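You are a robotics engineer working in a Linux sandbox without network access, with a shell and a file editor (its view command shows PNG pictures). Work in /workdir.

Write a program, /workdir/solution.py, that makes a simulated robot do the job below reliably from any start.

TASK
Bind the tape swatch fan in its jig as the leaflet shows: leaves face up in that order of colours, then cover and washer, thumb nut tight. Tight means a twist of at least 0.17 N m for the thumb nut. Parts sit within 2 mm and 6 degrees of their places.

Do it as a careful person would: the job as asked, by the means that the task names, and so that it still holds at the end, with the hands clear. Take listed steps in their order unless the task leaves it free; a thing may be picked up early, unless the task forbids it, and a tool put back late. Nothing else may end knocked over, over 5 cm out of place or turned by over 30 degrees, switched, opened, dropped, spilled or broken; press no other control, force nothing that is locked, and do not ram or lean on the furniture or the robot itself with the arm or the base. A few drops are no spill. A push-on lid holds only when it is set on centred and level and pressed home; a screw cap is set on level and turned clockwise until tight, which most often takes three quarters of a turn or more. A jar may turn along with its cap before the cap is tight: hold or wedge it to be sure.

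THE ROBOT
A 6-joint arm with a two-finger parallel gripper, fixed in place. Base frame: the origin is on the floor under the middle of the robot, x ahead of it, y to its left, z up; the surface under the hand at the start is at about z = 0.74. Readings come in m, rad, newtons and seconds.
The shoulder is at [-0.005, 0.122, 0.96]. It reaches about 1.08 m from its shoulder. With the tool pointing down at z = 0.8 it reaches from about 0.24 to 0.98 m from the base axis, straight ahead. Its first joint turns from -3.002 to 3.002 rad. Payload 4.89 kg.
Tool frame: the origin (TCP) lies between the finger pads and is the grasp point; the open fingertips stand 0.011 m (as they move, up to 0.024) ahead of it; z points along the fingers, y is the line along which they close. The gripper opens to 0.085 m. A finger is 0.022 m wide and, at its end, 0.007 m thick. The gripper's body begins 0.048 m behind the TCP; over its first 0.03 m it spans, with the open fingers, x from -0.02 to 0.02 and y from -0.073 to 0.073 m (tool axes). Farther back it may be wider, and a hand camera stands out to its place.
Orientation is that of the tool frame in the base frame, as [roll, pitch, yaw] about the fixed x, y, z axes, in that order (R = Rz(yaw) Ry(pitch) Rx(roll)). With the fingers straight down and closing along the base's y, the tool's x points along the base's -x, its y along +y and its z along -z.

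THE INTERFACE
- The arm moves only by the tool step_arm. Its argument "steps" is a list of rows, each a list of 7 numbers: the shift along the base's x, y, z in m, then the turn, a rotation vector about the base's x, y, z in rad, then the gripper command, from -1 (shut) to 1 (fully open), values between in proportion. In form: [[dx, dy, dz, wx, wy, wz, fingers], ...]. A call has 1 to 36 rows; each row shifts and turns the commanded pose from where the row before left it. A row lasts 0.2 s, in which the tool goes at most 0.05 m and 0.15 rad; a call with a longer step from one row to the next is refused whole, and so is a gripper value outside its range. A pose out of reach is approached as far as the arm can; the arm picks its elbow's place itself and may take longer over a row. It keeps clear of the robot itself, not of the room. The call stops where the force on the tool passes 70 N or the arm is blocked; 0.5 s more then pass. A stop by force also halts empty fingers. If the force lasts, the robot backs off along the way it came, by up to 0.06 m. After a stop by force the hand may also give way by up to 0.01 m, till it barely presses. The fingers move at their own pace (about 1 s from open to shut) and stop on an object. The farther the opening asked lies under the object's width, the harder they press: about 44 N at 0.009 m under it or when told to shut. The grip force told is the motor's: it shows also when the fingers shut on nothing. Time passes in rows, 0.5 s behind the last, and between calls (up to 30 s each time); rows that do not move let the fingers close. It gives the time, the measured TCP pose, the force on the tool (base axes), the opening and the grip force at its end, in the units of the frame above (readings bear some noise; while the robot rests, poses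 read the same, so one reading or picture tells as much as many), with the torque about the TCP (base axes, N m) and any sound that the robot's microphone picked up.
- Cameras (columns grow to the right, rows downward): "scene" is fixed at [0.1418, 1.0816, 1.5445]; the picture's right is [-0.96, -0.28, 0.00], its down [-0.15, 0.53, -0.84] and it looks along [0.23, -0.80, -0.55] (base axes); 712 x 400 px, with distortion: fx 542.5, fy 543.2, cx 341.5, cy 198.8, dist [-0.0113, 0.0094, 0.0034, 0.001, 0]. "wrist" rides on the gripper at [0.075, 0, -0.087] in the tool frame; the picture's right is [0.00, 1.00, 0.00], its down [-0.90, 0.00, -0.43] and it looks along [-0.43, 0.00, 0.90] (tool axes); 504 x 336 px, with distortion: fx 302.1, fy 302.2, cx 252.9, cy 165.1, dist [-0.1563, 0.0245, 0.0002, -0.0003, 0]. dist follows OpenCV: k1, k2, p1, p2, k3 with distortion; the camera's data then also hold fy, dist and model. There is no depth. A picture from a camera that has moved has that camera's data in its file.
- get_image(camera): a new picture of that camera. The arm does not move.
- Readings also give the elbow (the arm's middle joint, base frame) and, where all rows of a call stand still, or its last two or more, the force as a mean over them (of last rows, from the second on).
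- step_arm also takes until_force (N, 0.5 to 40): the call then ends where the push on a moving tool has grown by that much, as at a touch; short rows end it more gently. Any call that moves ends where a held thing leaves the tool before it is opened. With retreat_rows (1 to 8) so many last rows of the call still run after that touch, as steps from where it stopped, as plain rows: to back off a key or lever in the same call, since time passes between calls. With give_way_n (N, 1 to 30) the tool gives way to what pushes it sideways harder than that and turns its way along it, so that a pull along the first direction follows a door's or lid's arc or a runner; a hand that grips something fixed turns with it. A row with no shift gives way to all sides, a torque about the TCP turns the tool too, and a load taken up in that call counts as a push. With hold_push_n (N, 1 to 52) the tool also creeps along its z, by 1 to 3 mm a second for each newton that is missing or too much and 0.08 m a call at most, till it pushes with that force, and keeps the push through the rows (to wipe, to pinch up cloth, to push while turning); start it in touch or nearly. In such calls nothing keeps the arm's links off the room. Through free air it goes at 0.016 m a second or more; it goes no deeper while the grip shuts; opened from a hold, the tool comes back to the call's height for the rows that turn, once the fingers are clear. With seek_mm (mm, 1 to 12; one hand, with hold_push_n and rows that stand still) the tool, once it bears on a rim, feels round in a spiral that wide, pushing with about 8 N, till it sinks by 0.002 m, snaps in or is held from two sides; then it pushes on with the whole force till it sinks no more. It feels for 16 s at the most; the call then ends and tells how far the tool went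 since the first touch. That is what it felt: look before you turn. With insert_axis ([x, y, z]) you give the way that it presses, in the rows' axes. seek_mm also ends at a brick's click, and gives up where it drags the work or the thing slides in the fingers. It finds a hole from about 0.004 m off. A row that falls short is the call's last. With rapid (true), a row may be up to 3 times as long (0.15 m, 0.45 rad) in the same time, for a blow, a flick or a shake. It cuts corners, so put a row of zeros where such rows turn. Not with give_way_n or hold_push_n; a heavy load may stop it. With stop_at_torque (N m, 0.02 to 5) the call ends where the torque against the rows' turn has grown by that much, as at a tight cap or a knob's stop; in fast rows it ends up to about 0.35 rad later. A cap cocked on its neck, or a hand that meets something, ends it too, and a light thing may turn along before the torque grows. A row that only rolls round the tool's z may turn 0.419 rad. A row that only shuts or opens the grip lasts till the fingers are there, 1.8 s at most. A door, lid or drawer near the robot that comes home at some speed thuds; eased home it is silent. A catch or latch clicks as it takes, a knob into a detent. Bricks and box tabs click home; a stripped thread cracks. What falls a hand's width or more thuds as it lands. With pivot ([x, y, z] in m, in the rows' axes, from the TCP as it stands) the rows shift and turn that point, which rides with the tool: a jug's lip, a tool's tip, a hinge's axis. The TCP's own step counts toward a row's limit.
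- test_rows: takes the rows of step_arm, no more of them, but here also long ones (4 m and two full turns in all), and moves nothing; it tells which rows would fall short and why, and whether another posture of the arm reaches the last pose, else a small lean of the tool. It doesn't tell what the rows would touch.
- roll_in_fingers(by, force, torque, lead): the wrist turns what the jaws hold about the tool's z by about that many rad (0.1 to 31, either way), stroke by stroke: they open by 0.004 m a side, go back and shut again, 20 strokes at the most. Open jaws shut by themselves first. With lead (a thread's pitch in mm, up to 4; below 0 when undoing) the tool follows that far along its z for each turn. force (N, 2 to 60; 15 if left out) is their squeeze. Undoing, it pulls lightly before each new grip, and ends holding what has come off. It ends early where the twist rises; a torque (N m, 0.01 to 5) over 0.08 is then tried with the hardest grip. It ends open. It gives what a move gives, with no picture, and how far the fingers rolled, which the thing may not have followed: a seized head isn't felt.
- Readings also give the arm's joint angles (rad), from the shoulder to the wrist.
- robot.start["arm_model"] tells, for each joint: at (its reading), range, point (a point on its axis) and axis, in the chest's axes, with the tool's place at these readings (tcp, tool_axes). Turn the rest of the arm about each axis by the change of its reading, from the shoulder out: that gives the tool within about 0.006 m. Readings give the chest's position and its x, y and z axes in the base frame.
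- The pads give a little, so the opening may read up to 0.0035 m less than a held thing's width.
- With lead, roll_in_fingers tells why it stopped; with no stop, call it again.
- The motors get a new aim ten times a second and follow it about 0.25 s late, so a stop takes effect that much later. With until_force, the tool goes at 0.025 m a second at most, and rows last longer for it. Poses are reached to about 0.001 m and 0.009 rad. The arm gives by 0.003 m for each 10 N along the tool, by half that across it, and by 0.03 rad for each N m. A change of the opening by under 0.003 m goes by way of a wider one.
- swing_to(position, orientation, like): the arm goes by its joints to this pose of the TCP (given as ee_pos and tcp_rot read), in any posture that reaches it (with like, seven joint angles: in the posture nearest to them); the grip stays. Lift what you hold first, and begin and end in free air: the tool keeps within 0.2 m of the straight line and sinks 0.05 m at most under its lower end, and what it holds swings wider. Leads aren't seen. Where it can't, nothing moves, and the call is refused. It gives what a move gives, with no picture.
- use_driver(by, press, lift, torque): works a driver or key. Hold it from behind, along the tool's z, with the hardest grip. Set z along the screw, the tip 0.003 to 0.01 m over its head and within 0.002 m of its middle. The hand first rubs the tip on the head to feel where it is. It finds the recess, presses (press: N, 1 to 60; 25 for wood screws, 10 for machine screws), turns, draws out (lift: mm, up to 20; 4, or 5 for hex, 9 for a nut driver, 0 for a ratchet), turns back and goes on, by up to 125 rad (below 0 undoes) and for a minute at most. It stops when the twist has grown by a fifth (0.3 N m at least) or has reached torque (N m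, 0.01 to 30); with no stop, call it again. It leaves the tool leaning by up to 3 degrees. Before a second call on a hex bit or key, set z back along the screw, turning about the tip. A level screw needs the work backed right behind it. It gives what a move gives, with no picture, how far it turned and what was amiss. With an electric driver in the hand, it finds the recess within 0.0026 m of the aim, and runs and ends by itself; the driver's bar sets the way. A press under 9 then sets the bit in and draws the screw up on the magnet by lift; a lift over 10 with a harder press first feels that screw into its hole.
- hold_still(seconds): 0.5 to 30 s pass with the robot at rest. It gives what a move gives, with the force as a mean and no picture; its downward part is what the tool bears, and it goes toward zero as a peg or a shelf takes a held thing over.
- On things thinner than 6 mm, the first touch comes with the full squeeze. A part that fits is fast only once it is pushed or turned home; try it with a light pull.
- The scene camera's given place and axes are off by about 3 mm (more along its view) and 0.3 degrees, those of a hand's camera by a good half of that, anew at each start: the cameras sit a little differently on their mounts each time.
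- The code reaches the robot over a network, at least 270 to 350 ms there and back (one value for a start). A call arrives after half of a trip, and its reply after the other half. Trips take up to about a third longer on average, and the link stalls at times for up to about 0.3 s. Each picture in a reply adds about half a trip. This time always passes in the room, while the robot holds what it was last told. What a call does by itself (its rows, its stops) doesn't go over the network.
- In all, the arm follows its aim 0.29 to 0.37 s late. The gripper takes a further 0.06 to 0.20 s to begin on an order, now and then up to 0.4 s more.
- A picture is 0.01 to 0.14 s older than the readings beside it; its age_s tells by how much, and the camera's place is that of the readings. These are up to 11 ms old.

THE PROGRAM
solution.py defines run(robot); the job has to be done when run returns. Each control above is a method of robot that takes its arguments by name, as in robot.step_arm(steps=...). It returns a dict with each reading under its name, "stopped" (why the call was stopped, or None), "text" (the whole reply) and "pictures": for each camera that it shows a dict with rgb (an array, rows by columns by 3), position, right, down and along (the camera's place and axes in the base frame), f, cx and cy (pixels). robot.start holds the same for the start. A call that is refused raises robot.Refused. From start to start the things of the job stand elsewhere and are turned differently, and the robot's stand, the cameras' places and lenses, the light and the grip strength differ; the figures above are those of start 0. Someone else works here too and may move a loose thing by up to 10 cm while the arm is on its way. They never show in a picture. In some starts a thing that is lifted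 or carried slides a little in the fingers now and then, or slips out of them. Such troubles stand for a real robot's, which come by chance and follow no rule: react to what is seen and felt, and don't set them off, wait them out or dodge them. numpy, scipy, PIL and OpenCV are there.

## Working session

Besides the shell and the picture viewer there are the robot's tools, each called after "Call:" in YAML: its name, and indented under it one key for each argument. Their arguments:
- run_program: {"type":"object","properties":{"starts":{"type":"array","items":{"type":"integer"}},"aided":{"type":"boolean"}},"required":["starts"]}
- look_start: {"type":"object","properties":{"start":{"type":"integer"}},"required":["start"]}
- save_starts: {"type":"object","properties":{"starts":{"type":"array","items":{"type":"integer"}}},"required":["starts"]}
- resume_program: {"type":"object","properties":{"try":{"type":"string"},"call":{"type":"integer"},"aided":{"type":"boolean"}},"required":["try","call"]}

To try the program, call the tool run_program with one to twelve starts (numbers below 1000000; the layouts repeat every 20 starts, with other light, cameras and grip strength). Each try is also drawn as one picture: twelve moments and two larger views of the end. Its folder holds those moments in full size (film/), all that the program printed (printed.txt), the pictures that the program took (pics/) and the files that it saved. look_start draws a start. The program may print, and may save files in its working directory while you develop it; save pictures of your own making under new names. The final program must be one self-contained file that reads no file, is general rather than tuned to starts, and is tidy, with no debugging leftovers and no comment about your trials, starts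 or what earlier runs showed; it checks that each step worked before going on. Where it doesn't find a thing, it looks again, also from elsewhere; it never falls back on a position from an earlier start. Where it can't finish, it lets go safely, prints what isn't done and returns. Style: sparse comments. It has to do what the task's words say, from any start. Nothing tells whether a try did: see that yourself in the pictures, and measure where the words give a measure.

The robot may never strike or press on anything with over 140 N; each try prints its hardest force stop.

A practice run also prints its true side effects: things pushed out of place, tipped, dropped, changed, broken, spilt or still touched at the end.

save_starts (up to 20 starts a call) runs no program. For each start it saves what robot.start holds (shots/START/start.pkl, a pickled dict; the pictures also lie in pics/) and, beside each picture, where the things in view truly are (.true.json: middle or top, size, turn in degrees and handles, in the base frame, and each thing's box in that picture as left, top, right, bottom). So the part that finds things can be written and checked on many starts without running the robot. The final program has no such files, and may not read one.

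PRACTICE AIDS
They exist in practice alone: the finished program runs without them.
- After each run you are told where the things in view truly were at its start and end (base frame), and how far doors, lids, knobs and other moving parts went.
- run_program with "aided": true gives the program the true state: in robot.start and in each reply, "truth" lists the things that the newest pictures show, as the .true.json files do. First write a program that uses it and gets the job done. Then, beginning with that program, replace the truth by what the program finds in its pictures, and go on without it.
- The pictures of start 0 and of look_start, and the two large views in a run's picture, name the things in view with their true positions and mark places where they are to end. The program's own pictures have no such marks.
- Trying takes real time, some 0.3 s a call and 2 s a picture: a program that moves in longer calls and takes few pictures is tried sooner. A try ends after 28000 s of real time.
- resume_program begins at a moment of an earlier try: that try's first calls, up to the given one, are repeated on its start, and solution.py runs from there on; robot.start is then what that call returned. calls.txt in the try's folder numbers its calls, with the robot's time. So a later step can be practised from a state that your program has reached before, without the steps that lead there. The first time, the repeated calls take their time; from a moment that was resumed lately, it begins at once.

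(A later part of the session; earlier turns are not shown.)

```bash
cd /workdir && cat src/40_bench.py && cat src/90_dev.py && cat x1.py && cat mk.sh ex.py ed.py sh.sh dv.py
```

```text
class Bench:
    """Where things are, as last seen, and what room they leave for the hand."""

    def __init__(self):
        self.jig = self.post = self.leaflet = None
        self.places, self.racked = {}, {}
        self.stack = []

    @property
    def stack_top(self):
        return self.jig[2, 3] + sum(map(thickness, self.stack))

    def seat(self, name):
        """The pose that the part is to have on top of the stack."""
        x, y = self.post[:2] - carry(self.jig, PINS.mean(axis=0))[:2]
        axis = frame([*self.post[:2], self.stack_top + thickness(name)], np.arctan2(y, x))
        return axis if name in DISC_RADIUS else axis @ frame((-HOLE_X, 0, 0))

    def floor(self, points, without=None):
        """The height of whatever is known to stand at the points."""
        blocks = [(at_height(self.jig, TABLE + PLATE_HEIGHT), 98 * MM, 43 * MM), (self.jig, 79 * MM, 31 * MM),
                  (at_height(self.jig, self.stack_top), LEAF_LENGTH / 2, LEAF_WIDTH / 2),
                  (frame(self.post), POST_RADIUS, POST_RADIUS)]
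        blocks += [(self.jig @ frame(pin), POST_RADIUS, POST_RADIUS) for pin in PINS]
        blocks += [(at_height(pose @ frame((side * RAIL_X, 0, 0)), TABLE + RAIL_HEIGHT), 14 * MM, 38 * MM)
                   for pose in self.racked.values() for side in (-1, 1)]
        blocks += [(pose, DISC_RADIUS.get(name, LEAF_LENGTH / 2), width(name) / 2)
                   for name, pose in self.places.items() if name != without and name not in self.stack]
        height = np.full(points.shape[:-1], TABLE)
        for pose, half_x, half_y in blocks:
            x, y, _ = np.moveaxis(local(frame(pose[:3, 3], heading(pose)), points), -1, 0)
            height = np.maximum(height, in_box(x, y, half_x, half_y) * pose[2, 3])
        return height

    def from_leaflet(self, points):
        """At least how far the points are from the standing leaflet."""
        x, y, z = np.moveaxis(local(self.leaflet, points), -1, 0)
        before = z * np.cos(LEAFLET_SLOPE) - x * np.sin(LEAFLET_SLOPE)
        return np.max([before, -x, np.abs(y) - LEAFLET_WIDTH / 2, z - LEAFLET_HEIGHT, x - LEAFLET_DEPTH], axis=0)

    def clearance(self, hand):
        return np.min(self.from_leaflet(carry(hand, HAND_SPHERES[:, :3])) - HAND_SPHERES[:, 3])

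    def shows(self, view, pose):
        """Whether the view sees that place itself, and not the leaflet's pictures before it."""
        return self.from_leaflet(np.linspace(pose[:3, 3], view.pose[:3, 3], 80)).min() > 0

    def route(self, start, end):
        """Poses that lead from start to end without brushing the leaflet."""
        def before_leaflet(pose):
            back = max(0.0, local(self.leaflet, pose[:3, 3])[0] + 0.13)
            return frame(-back * self.leaflet[:3, 0]) @ pose

        height = max(start[2, 3], end[2, 3])
        line = np.linspace(start[:3, 3], end[:3, 3], 30)
        lifted = [at_height(start, height)] if height > start[2, 3] + 0.02 else []
        if self.leaflet is None or self.from_leaflet(line).min() > 0.10:
            return [end] if start[2, 3] > HOVER - 0.02 else lifted + [end]
        return [before_leaflet(start), before_leaflet(end), end]

    def grasps(self, name, pose):
        """Ways to take the part, best first: the hand's pose when shut, its opening, and if room is scant."""
        half, ways = width(name) / 2, []
        if name in DISC_RADIUS:
            middle = carry(pose, -thickness(name) / 2 * UP)
            top = middle[2] + thickness(name) / 2
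            centres = [(frame([*middle[:2], top], yaw), 0.3 * MM * abs(wrap(yaw - heading(self.jig))))
                       for yaw in np.arange(30, 331, 15) * DEG]
        else:
            level = pose if tilt(pose) > 5 * DEG else frame(pose[:3, 3], heading(pose))
            centres = [(level @ frame((x, 0, 0)), abs(x) / 40) for x in np.arange(-24, 25, 6) * MM]
        wanted = GRIP_DEPTH.get(name, thickness(name) + 5 * MM)
        for centre, penalty in centres:
            for spare in (7 * MM, 4 * MM):
                swept = np.concatenate([patch((-FINGER_WIDTH / 2 - 2 * MM, FINGER_WIDTH / 2 + 2 * MM), band, 1 * MM)
                                        for side in (-1, 1) for band in
                                        [sorted([side * (half + 1 * MM), side * (half + spare + FINGER_THICKNESS + 2 * MM)])]])
                swept = carry(centre, swept)
                depth = min(wanted, np.min(swept[..., 2] - self.floor(swept, name)) - 0.5 * MM)
                hand = centre @ frame((finger_reach(2 * half) - max(depth, thickness(name))) * UP)
                cost = penalty - depth + (7 * MM - spare) / 3 + max(0.0, 10 * MM - self.clearance(hand))
                ways.append((cost, hand, 2 * (half + spare), depth < thickness(name) + 2 * MM))
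        return [way[1:] for way in sorted(ways, key=lambda way: way[0])]


# ---- development wrapper (not part of the final program) ----
import pickle as _pickle, time as _time, traceback as _tb, copy as _copy
np.set_printoptions(precision=2, suppress=True, linewidth=200)
_log = open("log.txt", "w", buffering=1)
_state = {"n": 0, "job": None}


def _say(*a):
    print(*a, file=_log)


def _p(pose):
    if pose is None: return "None"
    r, p, y = Rotation.from_matrix(pose[:3, :3]).as_euler("xyz", degrees=True)
    return f"({pose[0,3]*1e3:.1f},{pose[1,3]*1e3:.1f},{pose[2,3]*1e3:.1f} y{y:.1f} p{p:.1f} r{r:.1f})"


def _fmt(x):
    if isinstance(x, np.ndarray) and x.shape == (4, 4): return _p(x)
    if isinstance(x, (tuple, list)) and len(x) < 6: return "[" + ", ".join(map(_fmt, x)) + "]"
    if isinstance(x, View): return f"view{x.n}"
    if isinstance(x, float): return f"{x:.4f}"
    return str(x)[:60]


class _Robot:
    def __init__(s, r):
        s.r, s.start, s.Refused = r, r.start, r.Refused; s.calls = 0
        if "ee_pos" not in s.start: s.start = r.hold_still(seconds=0.5)
        s.last = s.start
    def __getattr__(s, name):
        def call(**kw):
            out = getattr(s.r, name)(**kw); s.calls += 1
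            if name == "get_image":
                _state["n"] += 1
                pic = dict(out["pictures"]["wrist"]); 
                _pickle.dump({"pictures": {"wrist": pic}, "truth": out.get("truth", []), "arm": {k: s.last[k] for k in ("ee_pos", "tcp_rot", "finger_gap")},
                              "mount": _state["job"].arm.camera.mount, "cast": _state["job"].arm.camera.cast}, open(f"p{_state['n']:03d}.pkl", "wb"))
                _say(f"      #{s.calls} picture {_state['n']}")
            else:
                s.last = out
                o = {k: v for k, v in kw.items() if k != "steps"}
                extra = {k: v for k, v in out.items() if k not in s.start and k not in ("taken", "truth", "mean force") and not k.startswith("joints")}
                _say(f"      #{s.calls} t{out['clock']} {name[:4]} n{len(kw.get('steps', []))} {o or ''} {_p(frame(out['ee_pos'], *out['tcp_rot'][::-1]) @ TOOL_IN_HAND)} F{out['ft_force']} T{out['torque']} gap{out['finger_gap']*1e3:.1f} {('STOP ' + out['stopped']) if out['stopped'] else ''} {extra or ''}")
                if name != "step_arm": _say("      TEXT", [l for l in out["text"].split("\n") if ":" not in l[:16]])
            return out
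        return call


def _trace(owner, name, after=None):
    f = getattr(owner, name)
    def g(s, *a, **kw):
        quiet = name in ("fit_part", "is_seated", "sightings")
        if not quiet: _say(f"> {name}", *map(_fmt, a))
        out = f(s, *a, **kw)
        if name == "fit_part" and out[1] < 0.2 and _state["job"].arm.hand[2, 3] > 1.0: return out
        if out is not None or after: _say(f"  < {name}", *(map(_fmt, a[:2]) if quiet else []), "=", _fmt(out), after(s) if after else "")
        return out
    setattr(owner, name, g)


for _n in "locate inspect pick reach_around thread let_go set_down tighten is_seated fit_part sightings mount survey".split(): _trace(Job, _n)
_trace(Job, "measure_held", lambda s: _p(s.in_hand))
_trace(Job, "measure_post", lambda s: f"post {s.bench.post*1e3} in jig {local(s.bench.jig, s.bench.post)*1e3}")
_trace(Job, "find_jig", lambda s: f"{_p(s.bench.jig)} mount {s.arm.camera.mount*1e3}")
_trace(Job, "read_order", lambda s: f"{_p(s.bench.leaflet)} {s.order}")
_look, _init, _run, _mount = Arm.look, Job.__init__, run, Job.mount
def _look2(s):
    v = _look(s); v.n = _state["n"]; return v
def _init2(s, r):
    _init(s, r); _state["job"] = s
def _mount2(s, name):
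    _pickle.dump({"bench": s.bench.__dict__, "camera": s.arm.camera.__dict__, "order": s.order, "calls": s.arm.robot.calls}, open(f"state_{name}.pkl", "wb"))
    return _mount(s, name)
Arm.look, Job.__init__, Job.mount = _look2, _init2, _mount2
_print = print
def print(*a, **kw):
    _print(*a, **kw)
    if "file" not in kw: _print("PRINT", *a, file=_log)


RESUME = None
#RESUME
if RESUME:
    import base64 as _b64
    _saved = _pickle.loads(_b64.b64decode(RESUME))
    def _do(s):
        s.bench.__dict__.update(_saved["bench"]); s.arm.camera.__dict__.update(_saved["camera"]); s.order = _saved["order"]
        s.arm.opening = s.arm.gap; s.arm.robot.calls = _saved["calls"]
        for name in s.order[len(s.bench.stack):]:
            if name == "washer": s.measure_post()
            s.mount(name)
    Job.do = _do
#EXTRA


def run(robot):
    t0 = _time.time(); r = _Robot(robot)
    try:
        _run(r)
    except Exception:
        print(_tb.format_exc()[-900:])
    print(f"clock {r.last['clock']} real {_time.time() - t0:.0f} calls {r.calls} pictures {_state['n']}")
def _do(s):
    arm, bench = s.arm, s.bench
    s.get_bearings(); name = "nut"
    s.pick(name, s.locate(name))
    def turn(a, n, **kw): arm._run([np.r_[0, 0, 0, 0, 0, a / n]] * n, **kw)
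    def truth(): _say("TRUTH", [(t["centre"], t["yaw"], t["tilt"]) for t in arm.reading["truth"] if t["name"] == "thumb nut"])
    for off in (2.2, 1.5, 0.8, 0):
        _say("=== offset", off)
        s.travel(s.hand_for(at_height(bench.seat(name), bench.post[2] + 0.024)))
        meeting = s.line_up(np.array([0, off]) * MM, 1 * MM)
        arm.lower(meeting - 4 * MM, 1.0 * MM, 4); arm.look(); truth()
        turn(3.6, 12)
        for k in range(4):
            turn(-1.2, 6, hold_push_n=4); arm.look(); truth()
        ok = not arm.move(raised(arm.hand, 4 * MM), stride=1 * MM, until_force=5)
        _say("ENGAGED", ok)
        if ok and off:
            arm._run([np.r_[0, 0, 0.0001, 0, 0, 0.2]] * 28)
            if not arm.move(raised(arm.hand, 4 * MM), stride=1 * MM, until_force=5): _say("STILL ON"); break
        if off: arm.rise(HOVER)
    for k in range(4):
        arm.roll(by=8, force=15, torque=0.25, lead=0.8); _say(arm.reading["text"][-300:]); arm.look(); truth()
Job.do = _do
#!/bin/bash
cd /workdir; cat src/[1-8]*.py > core.py; if [ "$1" = final ]; then cp core.py solution.py; else cat core.py src/9*.py > solution.py 2>/dev/null; fi; true
import sys,os
os.system('/workdir/mk.sh')
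s=open('solution.py').read().replace('#EXTRA',open(sys.argv[1]).read()); open('solution.py','w').write(s)
def sub(f,a,b):
    f='/workdir/src/'+f; s=open(f).read(); assert a in s,(f,a); open(f,'w').write(s.replace(a,b))
def between(f,a,b,new):
    f='/workdir/src/'+f; s=open(f).read(); i=s.index(a); j=s.index(b,i) if b else len(s); open(f,'w').write(s[:i]+new+s[j:])
H,V,A,B,J,D='10_head.py 20_view.py 30_arm.py 40_bench.py 50_job.py 90_dev.py'.split()
#!/bin/bash
sed "s/'until_force'/uf/; s/'give_way_n'/gw/; s/: the force on the tool changed.*//; s/^ *//; s/stopped in //; s/ step / /" | cut -c1-${1:-170}
import glob, pickle, time, sys
from core import *
np.set_printoptions(precision=2,suppress=True,linewidth=200)
NAMES='red orange yellow green teal blue purple pink brown cover'.split()
def rec(f): return pickle.load(open(f,'rb'))
def mkview(r,cam):
    if isinstance(r,str): r=rec(r)
    a=r['arm']; v=View(r['pictures']['wrist'],cam,frame(a['ee_pos'],*a['tcp_rot'][::-1]),a['finger_gap']); v.truth=tr(r.get('truth',[])); return v
def tr(things):
    T={t['name'].split()[-1]:t for t in things if t['name']!='swatch leaf'}
    L=[t for t in things if t['name']=='swatch leaf']
    if len(L)==9: T.update(zip(NAMES,L))
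    return T
def grid(ims, cols, out='v/a.png', gamma=1.0):
    H=max(i.shape[0] for i in ims); W=max(i.shape[1] for i in ims)
    ims=[cv2.copyMakeBorder(np.ascontiguousarray(i),0,H-i.shape[0],0,W-i.shape[1],0) for i in ims]
    while len(ims)%cols: ims.append(np.zeros_like(ims[0]))
    g=np.vstack([np.hstack(ims[i:i+cols]) for i in range(0,len(ims),cols)])
    cv2.imwrite(out,(255*(np.clip(g,0,255)/255.)**gamma).astype(np.uint8)[:,:,::-1])
def draw(v,pts,crop=None,scale=3,col=(0,255,0)):
    px=v.project(pts); c=px.mean(0).round().astype(int) if crop else None
    im=cv2.resize(v.rgb,None,fx=scale,fy=scale,interpolation=cv2.INTER_CUBIC)
    for p in (px+0.5)*scale-0.5: cv2.circle(im,tuple(np.clip(p,-999,9999).round().astype(int)),1,col,-1)
    if crop: im=cv2.getRectSubPix(im,(int(crop[0]*scale),int(crop[1]*scale)),(float(c[0]*scale),float(c[1]*scale)))
    return im
FULL=[d for d in sorted(glob.glob('runs/010_*')) if glob.glob(d+'/nut2.pkl')]
OLD=sorted(glob.glob('runs/008_*'))
def setup(d):
    cam=Camera(); sv=[mkview(f,cam) for f in sorted(glob.glob(d+'/sv?.pkl'))]; cam.balance(sv)
    js=[mkview(f,cam) for f in sorted(glob.glob(d+'/jig?.pkl'))]
    if not js: return cam,sv,None,js
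    t=js[0].truth['board']; jig,n=calibrate(cam,js,frame([*t["centre"][:2],0.755],np.pi/2),(3*MM,0.3*DEG)); cam.n=n
    return cam,sv,jig,js
def pv(d,n):
    r=rec(f'{d}/p{n:03d}.pkl'); cam=Camera(); cam.mount=r['mount']; cam.cast=r['cast']; v=mkview(r,cam); return v
def pics(d,ns,cols=3,gamma=0.8,scale=1):
    grid([cv2.putText(cv2.resize(pv(d,n).rgb,None,fx=scale,fy=scale),str(n),(4,18),0,0.6,(255,0,0),2) for n in ns],cols,gamma=gamma)
```

```bash
cd /workdir && cat src/20_view.py
```

```text
class Camera:
    """What is learnt about the hand camera: its mount's error and its colour cast."""

    def __init__(self):
        self.mount = np.zeros(6)
        self.cast = np.zeros(2)

    def balance(self, views):
        """Sets the colour cast so that the table top has the colour of wood."""
        area = patch((0.45, 0.75), (-0.5, 0.3), 5 * MM, TABLE)
        samples = []
        for view in views:
            values, seen = view.sample(view.raw_chroma, area)
            samples.append(values[seen])
        samples = np.concatenate(samples)
        wood = np.median(samples, axis=0)
        for radius in (0.3, 0.15, 0.08):
            wood = np.median(samples[np.linalg.norm(samples - wood, axis=1) < radius], axis=0)
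        self.cast = wood - WOOD


class View:
    """A picture of the hand camera with the geometry to measure in it."""

    def __init__(self, picture, camera, tool, gap):
        self.camera, self.tool = camera, tool
        self.rgb = np.asarray(picture["rgb"])[:, :, :3].astype(np.float32)
        self.focal = np.array([picture["f"], picture.get("fy", picture["f"])])
        self.centre = np.array([picture["cx"], picture["cy"]])
        self.distortion = np.array(picture.get("dist", np.zeros(5)), float)
        u, _, vt = np.linalg.svd(np.column_stack([picture[k] for k in ("right", "down", "along")]))
        self.given = frame(picture["position"])
        self.given[:3, :3] = u @ vt
        smooth = cv2.GaussianBlur(self.rgb, (0, 0), 0.7)
        level = np.log(smooth + 1) - 0.2 * np.log(1 - smooth / 265)  # undoes the squeeze of highlights
        self.raw_chroma = level[..., [0, 2]] - level[..., 1:2]
        self.light = smooth.mean(axis=2)
        red, green, blue = np.moveaxis(smooth, 2, 0)
        self.contrast = np.dstack([self.light, 1.5 * (red - green), 1.2 * ((red + green) / 2 - blue)])
        self.clear = self._clear_of_fingers(gap)

    @property
    def pose(self):
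        return nudged(self.given, self.camera.mount)

    @property
    def chroma(self):
        return (self.raw_chroma - self.camera.cast).astype(np.float32)

    def _clear_of_fingers(self, gap):
        tip, half = finger_reach(gap), gap / 2
        mask = np.ones(self.light.shape, np.uint8)
        for side in (-1, 1):
            pad = box((-0.011, 0.011), (side * half, side * (half + 0.007)), (tip, tip - 0.038))
            link = np.vstack([box((-0.014, 0.014), (side * (half + 0.002), side * (half + 0.02)), (tip - 0.028,)),
                              box((-0.02, 0.02), (side * 0.011, side * 0.066), (-0.048,))])
            for corners in (pad, link):
                hull = cv2.convexHull(self.project(carry(self.tool, corners)).round().astype(np.int32))
                cv2.fillConvexPoly(mask, hull, 0)
        margin = 5 if self.camera.mount.any() else 15
        return cv2.erode(mask, np.ones((margin, margin), np.uint8)).astype(np.float32)

    def project(self, points):
        ahead = local(self.pose, points)
        depth = np.maximum(ahead[..., 2], 1e-3)
        x, y = ahead[..., 0] / depth, ahead[..., 1] / depth
        r2 = np.minimum(x * x + y * y, 2.0)
        k1, k2, p1, p2, k3 = self.distortion
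        radial = 1 + r2 * (k1 + r2 * (k2 + r2 * k3))
        bent = np.stack([x * radial + 2 * p1 * x * y + p2 * (r2 + 2 * x * x),
                         y * radial + p1 * (r2 + 2 * y * y) + 2 * p2 * x * y], axis=-1)
        return bent * self.focal + self.centre

    def at(self, image, pixels):
        """The image's values at the pixels, and which of them show the scene."""
        shape = pixels.shape[:-1]
        flat = np.clip(pixels, -1e4, 1e4).reshape(-1, shape[-1], 2).astype(np.float32)
        values = cv2.remap(image, flat, None, cv2.INTER_LINEAR, borderMode=cv2.BORDER_REPLICATE)
        seen = cv2.remap(self.clear, flat, None, cv2.INTER_LINEAR) > 0.99
        return values.reshape(shape + image.shape[2:]), seen.reshape(shape)

    def sample(self, image, points):
        return self.at(image, self.project(points))

    def likeness(self, name):
        """Per pixel, from 0 to 1, how much it has the named thing's colour."""
        chroma, shade = self.chroma, np.array(SHADES[name], np.float32)
        from_wood = np.linalg.norm(chroma - WOOD, axis=2)
        if shade.any():
            strength = np.clip(chroma @ shade / (shade @ shade), 0.6, 1.4)
            away = np.linalg.norm(chroma - strength[..., None] * shade, axis=2)
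            spread = 0.06 + 0.14 * np.linalg.norm(shade)
        else:
            away, spread = np.linalg.norm(chroma, axis=2), 0.16
        near = np.exp(-0.5 * (away / spread) ** 4)
        return (near * np.clip(0.5 + (from_wood - away) / 0.12, 0, 1)).astype(np.float32)

    def plan(self, image, z, step, around=None, radius=None):
        """The image seen from above on the level z: grid points, values, visibility."""
        if around is None:
            eye = self.pose[:3, 3]
            around, radius = eye[:2], 1.5 * (eye[2] - z)
        low = np.maximum(WORK_AREA[0], around[:2] - radius)
        high = np.maximum(np.minimum(WORK_AREA[1], around[:2] + radius), low + 4 * step)
        grid = patch((low[0], high[0]), (low[1], high[1]), step, z)
        values, seen = self.sample(image, grid)
        return grid, values, seen


def best_place(grid, values, shape, radius, yaws):
    """Slides and turns shape(x, y), a map of weights, over a plan. Gives (score, pose)."""
    step = grid[0, 1, 0] - grid[0, 0, 0]
    span = np.arange(-int(radius / step), int(radius / step) + 1) * step
    x, y = np.meshgrid(span, span)
    best = (-np.inf, None)
    for yaw in yaws:
        cos, sin = np.cos(yaw), np.sin(yaw)
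        weights = shape(cos * x + sin * y, cos * y - sin * x).astype(np.float32)
        weights /= np.where(weights > 0, weights[weights > 0].sum(), -weights[weights < 0].sum())
        score = cv2.filter2D(values.astype(np.float32), -1, weights, borderType=cv2.BORDER_CONSTANT)
        peak = np.unravel_index(score.argmax(), score.shape)
        if score[peak] > best[0]:
            best = (float(score[peak]), frame(grid[peak], yaw))
    return best


def peaks(values, spacing, count):
    """Indices of the highest separate maxima."""
    rows, cols = np.nonzero((values == ndimage.maximum_filter(values, spacing)) & (values > 0.1))
    order = np.argsort(-values[rows, cols])[:count]
    return list(zip(rows[order], cols[order]))


def find_edges(view, points, outward, inside, reach):
    """For outline points, the edge nearby where the thing's colour (inside) ends.

    Gives the edge pixels, the normals in the picture and a weight from 0 to 1 for each.
    """
    pixels = view.project(points)
    along = view.project(points + 1e-4 * outward[1]) - pixels
    along /= np.linalg.norm(along, axis=1, keepdims=True) + 1e-12
    normals = along[:, ::-1] * [1, -1]
    away = view.project(points + 1e-4 * outward[0]) - pixels
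    normals *= np.where(np.sum(normals * away, axis=1) < 0, -1, 1)[:, None]
    offsets = np.arange(-reach - 2, reach + 2.01, 0.5)
    line = pixels[:, None] + offsets[:, None] * normals[:, None]
    profile = sum(view.at(view.contrast, line + shift * along[:, None])[0] for shift in (-1, 0, 1)) / 3
    member, seen = view.at(inside, line)
    slope = np.linalg.norm(profile[:, 2:] - profile[:, :-2], axis=2)[:, 2:-2]
    slope /= np.sqrt(np.maximum(profile[:, 3:-3, 0], 20) / 100)
    drop = np.clip(member[:, :-6] - member[:, 6:], 0, 1)
    offsets = offsets[3:-3]
    score = np.sqrt(slope) * (0.15 + drop) * np.exp(-0.5 * (offsets / reach) ** 2)
    rows = np.arange(len(points))
    index = 1 + score[:, 1:-1].argmax(axis=1)
    for _ in range(2):
        index = np.clip(index + np.argmax([slope[rows, index + k] for k in (-1, 0, 1)], axis=0) - 1,
                        1, len(offsets) - 2)
    before, top, after = (slope[rows, index + k] for k in (-1, 0, 1))
    shift = np.clip(0.5 * (after - before) / np.maximum(2 * top - before - after, 1e-6), -1, 1)
    weight = np.clip((top - 1.5) / 5, 0, 1) * np.clip(0.3 + 2 * drop[rows, index], 0, 1)
    visible = seen[:, len(seen[0]) // 2 - 3:len(seen[0]) // 2 + 4].all(axis=1) & seen[rows, index + 3]
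    found = pixels + (offsets[index] + 0.5 * shift)[:, None] * normals
    return found, normals, weight * visible, visible


def fit_outline(views, insides, outline, start, slack, reaches=(8, 5, 3, 2)):
    """Fits a pose to the edges in the views. slack is the spread allowed in each of its six ways.

    outline(pose, eye) gives points with their outward and running directions in the thing's frame.
    Gives the pose and the share of the visible outline that lies on an edge.
    """
    slack, change, support = np.asarray(slack, float), np.zeros(6), 0.0
    for reach in reaches:
        pose, matches = nudged(start, change * slack), []
        for view, inside in zip(views, insides):
            points, *directions = outline(local(pose, view.pose[:3, 3]))
            directions = [d @ pose[:3, :3].T for d in directions]
            matches.append((view, points, *find_edges(view, carry(pose, points), directions, inside, reach)))
        weights = np.concatenate([m[4] for m in matches])
        visible = np.concatenate([m[5] for m in matches])
        if weights.sum() < 5:
            return start, 0.0

        def misses(values):
            moved = nudged(start, values * slack)
            return np.concatenate([np.sum((view.project(carry(moved, points)) - found) * normals, axis=1)
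                                   for view, points, found, normals, _, _ in matches])

        scale = reach / 4
        for _ in range(4):
            miss = misses(change)
            jacobian = np.column_stack([(misses(change + 1e-3 * axis) - miss) / 1e-3 for axis in np.eye(6)])
            trust = weights / (1 + (miss / scale) ** 2) / (2 * scale) ** 2
            change = change - np.linalg.solve(jacobian.T @ (trust[:, None] * jacobian) + np.eye(6),
                                              jacobian.T @ (trust * miss) + change)
        on_edge = (np.abs(misses(change)) < 1.0) * np.minimum(1, 2 * weights)
        support = on_edge.sum() / max(visible.sum(), 0.5 * len(visible))
    return nudged(start, change * slack), support


def ring(radius, count, centre=(0, 0, 0)):
    """Points on a level circle, with their outward directions."""
    angles = np.linspace(0, 2 * np.pi, count, endpoint=False)
    outward = np.column_stack([np.cos(angles), np.sin(angles), np.zeros(count)])
    return centre + radius * outward, outward


def silhouette(points, outward, depth, eye):
    """The rim of an upright wall, taken at its foot where the eye sees the wall."""
    facing = np.sum((eye - points) * outward, axis=1) > 0
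    return points - depth * facing[:, None] * UP, outward, np.cross(UP, outward)


def leaf_rim():
    half_x, half_y = LEAF_LENGTH / 2 - LEAF_CORNER, LEAF_WIDTH / 2 - LEAF_CORNER
    points, outward = ring(LEAF_CORNER, 24)
    corner = np.abs(outward[:, :2]).min(axis=1) > 0.1
    points, outward = list(points[corner] + np.sign(outward[corner]) * [half_x, half_y, 0]), list(outward[corner])
    for side in (-1, 1):
        for x in np.linspace(-half_x, half_x, 36):
            points.append([x, side * LEAF_WIDTH / 2, 0])
            outward.append([0, side, 0])
        for y in np.linspace(-half_y, half_y, 16):
            points.append([side * LEAF_LENGTH / 2, y, 0])
            outward.append([side, 0, 0])
    return np.array(points), np.array(outward, float)


LEAF_RIM = leaf_rim()


def leaf_outline(eye, with_hole=True):
    points, outward = LEAF_RIM
    if with_hole:
        hole, away = ring(HOLE_RADIUS, 20, (HOLE_X, 0, 0))
        points, outward = np.vstack([points, hole]), np.vstack([outward, -away])
    return silhouette(points, outward, 1 * MM, eye)


def disc_outline(name):
    chamfer = CHAMFER[name]

    def outline(eye):
        rim = silhouette(*ring(DISC_RADIUS[name], 60, -chamfer * UP), thickness(name) - 2 * chamfer, eye)
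        points, away = ring(BORE_RADIUS[name], 30)
        bore = silhouette(points, -away, 2 * MM * (name == "washer"), eye)
        return [np.vstack(pair) for pair in zip(rim, bore)]
    return outline


def post_outline(lowest):
    """Both flanks of the post from the height lowest up, and the far rim of its top."""
    def outline(eye):
        towards = eye * [1, 1, 0] / np.linalg.norm(eye[:2])
        across = np.cross(UP, towards)
        heights = np.arange(lowest - POST_HEIGHT, -1.5 * MM, 1 * MM)[:, None] * UP
        sides = np.repeat([across, -across], len(heights), axis=0)
        top, outward = ring(POST_RADIUS, 24, (0, 0, -0.6 * MM))
        far = outward @ towards < -0.3
        return (np.vstack([np.tile(heights, (2, 1)) + POST_RADIUS * sides, top[far]]),
                np.vstack([sides, outward[far]]),
                np.vstack([np.tile(UP, (len(sides), 1)), np.cross(UP, outward[far])]))
    return outline


def in_box(x, y, half_x, half_y, centre_x=0.0):
    return (np.abs(x - centre_x) <= half_x) & (np.abs(y) <= half_y)


def leaf_shape(x, y):
    inside = in_box(x, y, LEAF_LENGTH / 2, LEAF_WIDTH / 2)
    return 2.0 * inside - in_box(x, y, LEAF_LENGTH / 2 + 8 * MM, LEAF_WIDTH / 2 + 8 * MM)


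def nest_shape(x, y):
    def nest(grow):
        return (in_box(x, y, 70 * MM + grow, 22.5 * MM + grow) | in_box(x, y, 78.5 * MM + grow, 12 * MM + grow)
                | in_box(x, y, 50 * MM + grow, 31 * MM + grow, 10 * MM))
    return nest(0) * np.where(nest(-8 * MM), 1.2, 2.0) - nest(8 * MM)


def leaflet_shape(x, y):
    """The sheet's lower edge, lying along y with the sheet beyond it and the table around it."""
    half = LEAFLET_WIDTH / 2
    sheet = in_box(x, y, 0.012, half, 0.012)
    return sheet * np.where(np.abs(y) > half - 0.03, 4.0, 1.0) - ~sheet * (
        in_box(x, y, 0.01, half, -0.01) + 4.0 * in_box(x, y, 0.01, half + 0.035, 0.002))


def spot_shapes(view, name, z, shape, radius, count=2):
    """Where a long thing of that colour and shape may lie in the view: (score, pose) pairs."""
    grid, values, seen = view.plan(view.likeness(name), z, 2 * MM)
    values = values * seen
    blobs = ndimage.uniform_filter(values, 17) - 0.7 * ndimage.uniform_filter(values, 61)
    spots = []
    for row, col in peaks(blobs, 61, count):
        window = np.s_[max(row - 70, 0):row + 71, max(col - 70, 0):col + 71]
        turn = np.pi if shape is leaf_shape else 2 * np.pi
        spots.append(best_place(grid[window], values[window], shape, radius, np.arange(0, turn, 3 * DEG)))
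    return spots


def spot_discs(view, name, z, count=3):
    grid, values, seen = view.plan(view.likeness(name), z, 1.5 * MM)
    span = np.arange(-16, 17) * 1.5 * MM
    x, y = np.meshgrid(span, span)
    radius = np.hypot(x, y) / DISC_RADIUS[name]

    def mean_over(mask, image):
        return cv2.filter2D(image, -1, (mask / mask.sum()).astype(np.float32))

    around = np.where(seen, values, 0.5).astype(np.float32)
    sectors = [mean_over((radius > 1.35) & (radius < 1.9) & (x * a + y * b > 0), around)
               for a, b in ((1, 0), (-1, 0), (0, 1), (0, -1))]
    score = mean_over((radius > 0.35) & (radius < 0.95), values * seen) - 1.5 * np.max(sectors, axis=0)
    return [(float(score[peak]), frame(grid[peak])) for peak in peaks(score, 21, count)]


def leaf_colouring(view, name, pose):
    """Per pixel, how much it looks like the plain card of the leaf seen at pose."""
    ends = np.concatenate([patch((side * 58 * MM - 8 * MM, side * 58 * MM + 8 * MM), (-18 * MM, 18 * MM), 2 * MM)
                           for side in (-1, 1)])
    likeness = view.likeness(name)
    chroma, seen = view.sample(view.chroma, carry(pose, ends))
    seen &= view.sample(likeness, carry(pose, ends))[0] > 0.5
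    if seen.sum() < 10:
        return likeness
    if name == "cover":
        dark = np.percentile(view.sample(view.light, carry(pose, ends))[0][seen], 50)
        return likeness * np.clip(2.2 - view.light / dark / 1.5, 0, 1).astype(np.float32)
    strength = np.linalg.norm(chroma[seen], axis=1)
    plain = np.median(chroma[seen][strength >= np.median(strength)], axis=0)
    spread = 0.4 * min(np.linalg.norm(plain - WOOD), np.linalg.norm(plain)) + 0.03
    return np.exp(-0.5 * (np.linalg.norm(view.chroma - plain, axis=2) / spread) ** 2).astype(np.float32)


def roughness(view, pose, x_range):
    """How patterned that stretch of a leaf is, leaving out the hole."""
    area = patch(x_range, (-18 * MM, 18 * MM), 1 * MM)
    light, seen = view.sample(view.light, carry(pose, area))
    level = np.log(light + 10)
    detail = np.abs(level - ndimage.gaussian_filter(level, 5))
    seen &= np.hypot(np.abs(area[..., 0]) - HOLE_X, area[..., 1]) > 9 * MM
    return detail[seen].mean() if seen.sum() > 50 else np.nan


def hole_contrast(view, pose):
    rims = [view.sample(view.contrast, carry(pose, ring(radius, 16, (HOLE_X, 0, 0))[0][None]))[0][0]
            for radius in (0.4 * HOLE_RADIUS, 1.8 * HOLE_RADIUS)]
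    return np.linalg.norm(rims[0].mean(axis=0) - rims[1].mean(axis=0)) / (rims[1][:, 0].mean() + 10)


def fit_leaf(view, name, guess):
    """The pose of a leaf that lies about at guess, either way round, and the fit's support."""
    inside = [leaf_colouring(view, name, guess)]
    slack = [5 * MM, 5 * MM, 8 * MM, 6 * DEG, 6 * DEG, 4 * DEG]
    pose, _ = fit_outline([view], inside, lambda eye: leaf_outline(eye, False), guess, slack, (10, 6, 4))
    ways = [pose, pose @ frame(yaw=np.pi)]
    pose = max(ways, key=lambda way: 0.1 * hole_contrast(view, way)
               - np.nan_to_num(roughness(view, way, (45 * MM, 64 * MM)), nan=0.04))
    return fit_outline([view], inside, leaf_outline, pose, slack, (3, 2))


def leaf_merit(view, name, pose, support, post):
    """From 0 to 1, how surely the fitted pose is that leaf's. Its hole must show, unless the post fills it."""
    if head_colour(view, pose) != name:
        return 0.0
    seen = view.sample(view.light, carry(pose, LEAF_RIM[0][None]))[1].mean()
    threaded = np.linalg.norm((carry(pose, (HOLE_X, 0, 0)) - post)[:2]) < 3 * MM
    return support * min(1.0, threaded + hole_contrast(view, pose) / 0.3) * min(1.0, seen / 0.8)


def fit_disc(view, name, guess, slack):
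    """The pose of the washer or nut near guess, whose tilt shows in where its bore lies, and the support."""
    inside = view.likeness(name)
    face, seen = view.sample(view.light, carry(guess, ring(0.6 * DISC_RADIUS[name], 24)[0][None]))
    shaded = inside * np.clip(3 * view.light / np.median(face) - 1.6, 0, 1).astype(np.float32)
    starts = [guess] + [nudged(guess, np.r_[0, 0, -thickness(name) / 2, 0, 0, 0]) @ frame(yaw=yaw) @ frame(pitch=25 * DEG)
                        @ frame((0, 0, thickness(name) / 2), -yaw) for yaw in np.arange(6) * 60 * DEG if name == "nut"]
    fits = []
    for start in starts:
        middle = view.project(start[:3, 3])
        radius = np.hypot(*(np.indices(inside.shape)[::-1] - middle[:, None, None]))
        near = radius < 0.55 * DISC_RADIUS[name] * view.focal[0] / np.linalg.norm(view.pose[:3, 3] - start[:3, 3])
        fits.append(fit_outline([view], [np.where(near, shaded, inside)], disc_outline(name), start, slack, (6, 4, 2, 2)))
    return max(fits, key=lambda fit: fit[1] - 0.1 * tilt(np.linalg.inv(guess) @ fit[0]))


def screw_pixels(view, jig):
    """The middles of those of the jig's screw heads that the view shows, by index."""
    found, grey = {}, view.chroma[..., 1].copy()
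    area = patch((-9 * MM, 9 * MM), (-9 * MM, 9 * MM), 0.25 * MM)
    rim = np.hypot(area[..., 0], area[..., 1]) > 7 * MM
    for index, screw in enumerate(carry(jig, SCREWS)):
        values, seen = view.sample(grey, area + screw)
        weight = np.clip((values - np.median(values[rim]) - 0.08) / 0.12, 0, 1)
        labels, count = ndimage.label(weight > 0)
        if not count:
            continue
        weight *= labels == 1 + np.argmax(ndimage.sum(weight, labels, range(1, count + 1)))
        middle = np.tensordot(weight, area, 2) / weight.sum()
        distance = np.linalg.norm(area - middle, axis=2)
        size = np.sqrt(weight.sum() / np.pi) * 0.25 * MM
        if 2.6 * MM < size < 4.6 * MM and weight[distance > size + 1.2 * MM].sum() < 0.02 * weight.sum() \
                and seen[distance < 5 * MM].all():
            found[index] = view.project(screw + middle)
    return found


def calibrate(camera, views, jig, spread):
    """Solves for the jig's place and the camera's mount, which may change by about spread, from the jig's screws.

    Gives the jig's pose and how many sightings of screws agree with it.
    """
    mount, scales = camera.mount, np.repeat(spread, 3)

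    def placed(values):
        camera.mount = mount + values[:6]
        return jig @ frame((values[6], values[7], 0), values[8])

    values = np.zeros(9)
    for _ in range(3):
        seen = [(view, screw_pixels(view, placed(values))) for view in views]
        if sum(len(pixels) for _, pixels in seen) < 4:
            return placed(np.zeros(9)), 0

        def misses(trial):
            screws = carry(placed(trial), SCREWS)
            return np.concatenate([view.project(screws[index]) - pixel for view, pixels in seen
                                   for index, pixel in pixels.items()] + [0.2 * trial[:6] / scales])

        result = least_squares(misses, values, loss="soft_l1", f_scale=0.25, x_scale=1e-3)
        values = result.x
    good = np.linalg.norm(result.fun[:-6].reshape(-1, 2), axis=1) < 0.7
    return placed(values), int(good.sum())


def fit_post(views, guess, lowest):
    slack = [1.5 * MM, 1.5 * MM, 0.01 * MM, 1e-4, 1e-4, 1e-4]
    return fit_outline(views, [view.likeness("nut") for view in views], post_outline(lowest),
                       frame(guess), slack, (4, 3, 2))




def head_colour(view, pose):
    """Which leaf has the colour of the plain end at pose, if any."""
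    head = np.concatenate([patch((47 * MM, 64 * MM), band, 2 * MM) for band in ((-17 * MM, -8 * MM), (8 * MM, 17 * MM))])
    chroma, seen = view.sample(view.chroma, carry(pose, head))
    if seen.mean() < 0.3:
        return None
    shades = {**COLOURS, "cover": (0, 0), None: WOOD}
    return min(shades, key=lambda name: np.linalg.norm(np.median(chroma[seen], axis=0) - shades[name]))


def spot_leaflet(views):
    """Where the middle of the sheet's lower edge may be, x pointing under the sheet: (score, pose)."""
    grid = patch(*WORK_AREA.T, 4 * MM, TABLE)
    plans = [view.sample(view.likeness("washer"), grid) for view in views]
    paper = (0.004 + sum(values * seen for values, seen in plans)) / (0.01 + sum(seen for _, seen in plans))
    return best_place(grid, paper, leaflet_shape, 0.25, np.arange(-60, 61, 2) * DEG)


def read_leaflet(view, edge):
    """The colours of the leaves added in panels 2 to 10, or None where they cannot be told."""
    sheet = edge @ frame(pitch=-LEAFLET_SLOPE)
    shades = 0.76 * np.array(list(COLOURS.values()))  # print is paler than the card
    costs = []
    for panel in range(1, len(COLOURS) + 1):
        row, column = divmod(panel, 5)
        middle = FIRST_PANEL - PANEL_PITCH * [row, column, 0]
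        area = carry(sheet, middle + patch((-0.04, 0.03), (-0.036, 0.036), 1 * MM))
        (chroma, seen), (light, _) = view.sample(view.chroma, area), view.sample(view.light, area)
        paper = seen & (light >= np.percentile(light, 70))
        band = np.s_[12:-12, 30:54]
        if seen[band].mean() < 0.8 or not paper.any():
            return None
        chroma = (chroma - np.median(chroma[paper], axis=0))[band].reshape(-1, 2)
        ink = np.linalg.norm(chroma, axis=1) + np.log(np.median(light[paper]) / (light[band].ravel() + 1))
        printed = np.median(chroma[ink >= np.percentile(ink, 75)], axis=0)
        costs.append(np.linalg.norm(printed - shades, axis=1))
    panels, colours = linear_sum_assignment(np.square(costs))
    if np.array(costs)[panels, colours].max() > 0.35:
        return None
    return [list(COLOURS)[colour] for colour in colours]
```

```bash
cd /workdir && ls runs/ | tail -20; ls runs/016_start22 | head -30; grep -n "TRUTH\|ENGAGED\|===\|roll\|TEXT" runs/016_start22/log.txt | ./sh.sh 260 | tail -50
```

```text
008_start2
008_start5
008_start8
009_start2
010_start20
010_start21
010_start22
010_start23
010_start24
010_start25
010_start26
010_start27
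010_start28
010_start29
011_start20
012_start20
013_start20
014_start20
015_start20
016_start22
calls.txt
film
film.png
log.txt
p001.pkl
p002.pkl
p003.pkl
p004.pkl
p005.pkl
p006.pkl
p007.pkl
p008.pkl
p009.pkl
p010.pkl
p011.pkl
p012.pkl
p013.pkl
p014.pkl
p015.pkl
p016.pkl
p017.pkl
p018.pkl
p019.pkl
p020.pkl
p021.pkl
p022.pkl
p023.pkl
p024.pkl
p025.pkl
p026.pkl
107:=== offset 2.2
121:TRUTH [([0.507, -0.09, 0.8], 121.0, 1)]
125:TRUTH [([0.507, -0.091, 0.8], 57.0, 1)]
128:TRUTH [([0.506, -0.091, 0.8], -11.0, 2)]
131:TRUTH [([0.507, -0.091, 0.799], -78.0, 1)]
134:TRUTH [([0.507, -0.091, 0.799], -146.0, 1)]
136:ENGAGED False
138:=== offset 1.5
151:TRUTH [([0.507, -0.091, 0.805], -77.0, 2)]
155:TRUTH [([0.506, -0.09, 0.806], 62.0, 3)]
158:TRUTH [([0.505, -0.09, 0.806], -7.0, 3)]
161:TRUTH [([0.507, -0.091, 0.803], -76.0, 2)]
164:TRUTH [([0.507, -0.091, 0.801], -144.0, 2)]
166:ENGAGED False
168:=== offset 0.8
176:TRUTH [([0.507, -0.09, 0.805], -75.0, 3)]
180:TRUTH [([0.506, -0.09, 0.806], 62.0, 2)]
183:TRUTH [([0.507, -0.089, 0.806], -6.0, 2)]
186:TRUTH [([0.508, -0.09, 0.806], -75.0, 0)]
189:TRUTH [([0.508, -0.09, 0.805], -144.0, 0)]
191:ENGAGED False
193:=== offset 0
201:TRUTH [([0.508, -0.091, 0.799], -75.0, 1)]
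205:TRUTH [([0.508, -0.091, 0.799], 62.0, 0)]
208:TRUTH [([0.508, -0.091, 0.799], -6.0, 0)]
211:TRUTH [([0.508, -0.091, 0.799], -75.0, 0)]
214:TRUTH [([0.508, -0.091, 0.799], -144.0, 0)]
216:ENGAGED False
217:      #110 t248.5 roll n0 {'by': 8, 'force': 15, 'torque': 0.25, 'lead': 0.8} (508.0,-91.5,818.5 y102.9 p-0.3 r0.6) F[0.7, 0.3, -0.3] T[-0.01, 0.0, 0.03] gap36.4  {'fingers rolled': 7.994, 'strokes': 4}
218:      TEXT []
227:fingers rolled: 7.994
230:TRUTH [([0.508, -0.09, 0.798], 118.0, 0)]
231:      #112 t280.7 roll n0 {'by': 8, 'force': 15, 'torque': 0.25, 'lead': 0.8} (509.6,-91.8,818.8 y4.5 p0.5 r0.5) F[-0.3, 0.4, -0.6] T[-0.03, 0.03, 0.01] gap37.0  {'fingers rolled': 7.994, 'strokes': 4}
232:      TEXT []
241:fingers rolled: 7.994
244:TRUTH [([0.509, -0.091, 0.796], 19.0, 0)]
245:      #114 t321.2 roll n0 {'by': 8, 'force': 15, 'torque': 0.25, 'lead': 0.8} (508.9,-91.2,820.4 y85.8 p-0.8 r0.2) F[-0.7, -0.6, -0.9] T[-0.01, 0.02, -0.02] gap37.0  {'fingers rolled': 7.994, 'strokes': 4}
246:      TEXT []
255:fingers rolled: 7.994
258:TRUTH [([0.509, -0.091, 0.795], -80.0, 0)]
259:      #116 t363.3 roll n0 {'by': 8, 'force': 15, 'torque': 0.25, 'lead': 0.8} (508.4,-91.3,821.1 y168.0 p-0.7 r-1.2) F[0.6, 0.0, -0.2] T[-0.03, 0.0, -0.02] gap37.0  {'fingers rolled': 7.994, 'strokes': 5}
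260:      TEXT []
269:fingers rolled: 7.994
272:TRUTH [([0.509, -0.091, 0.794], -177.0, 0)]
```

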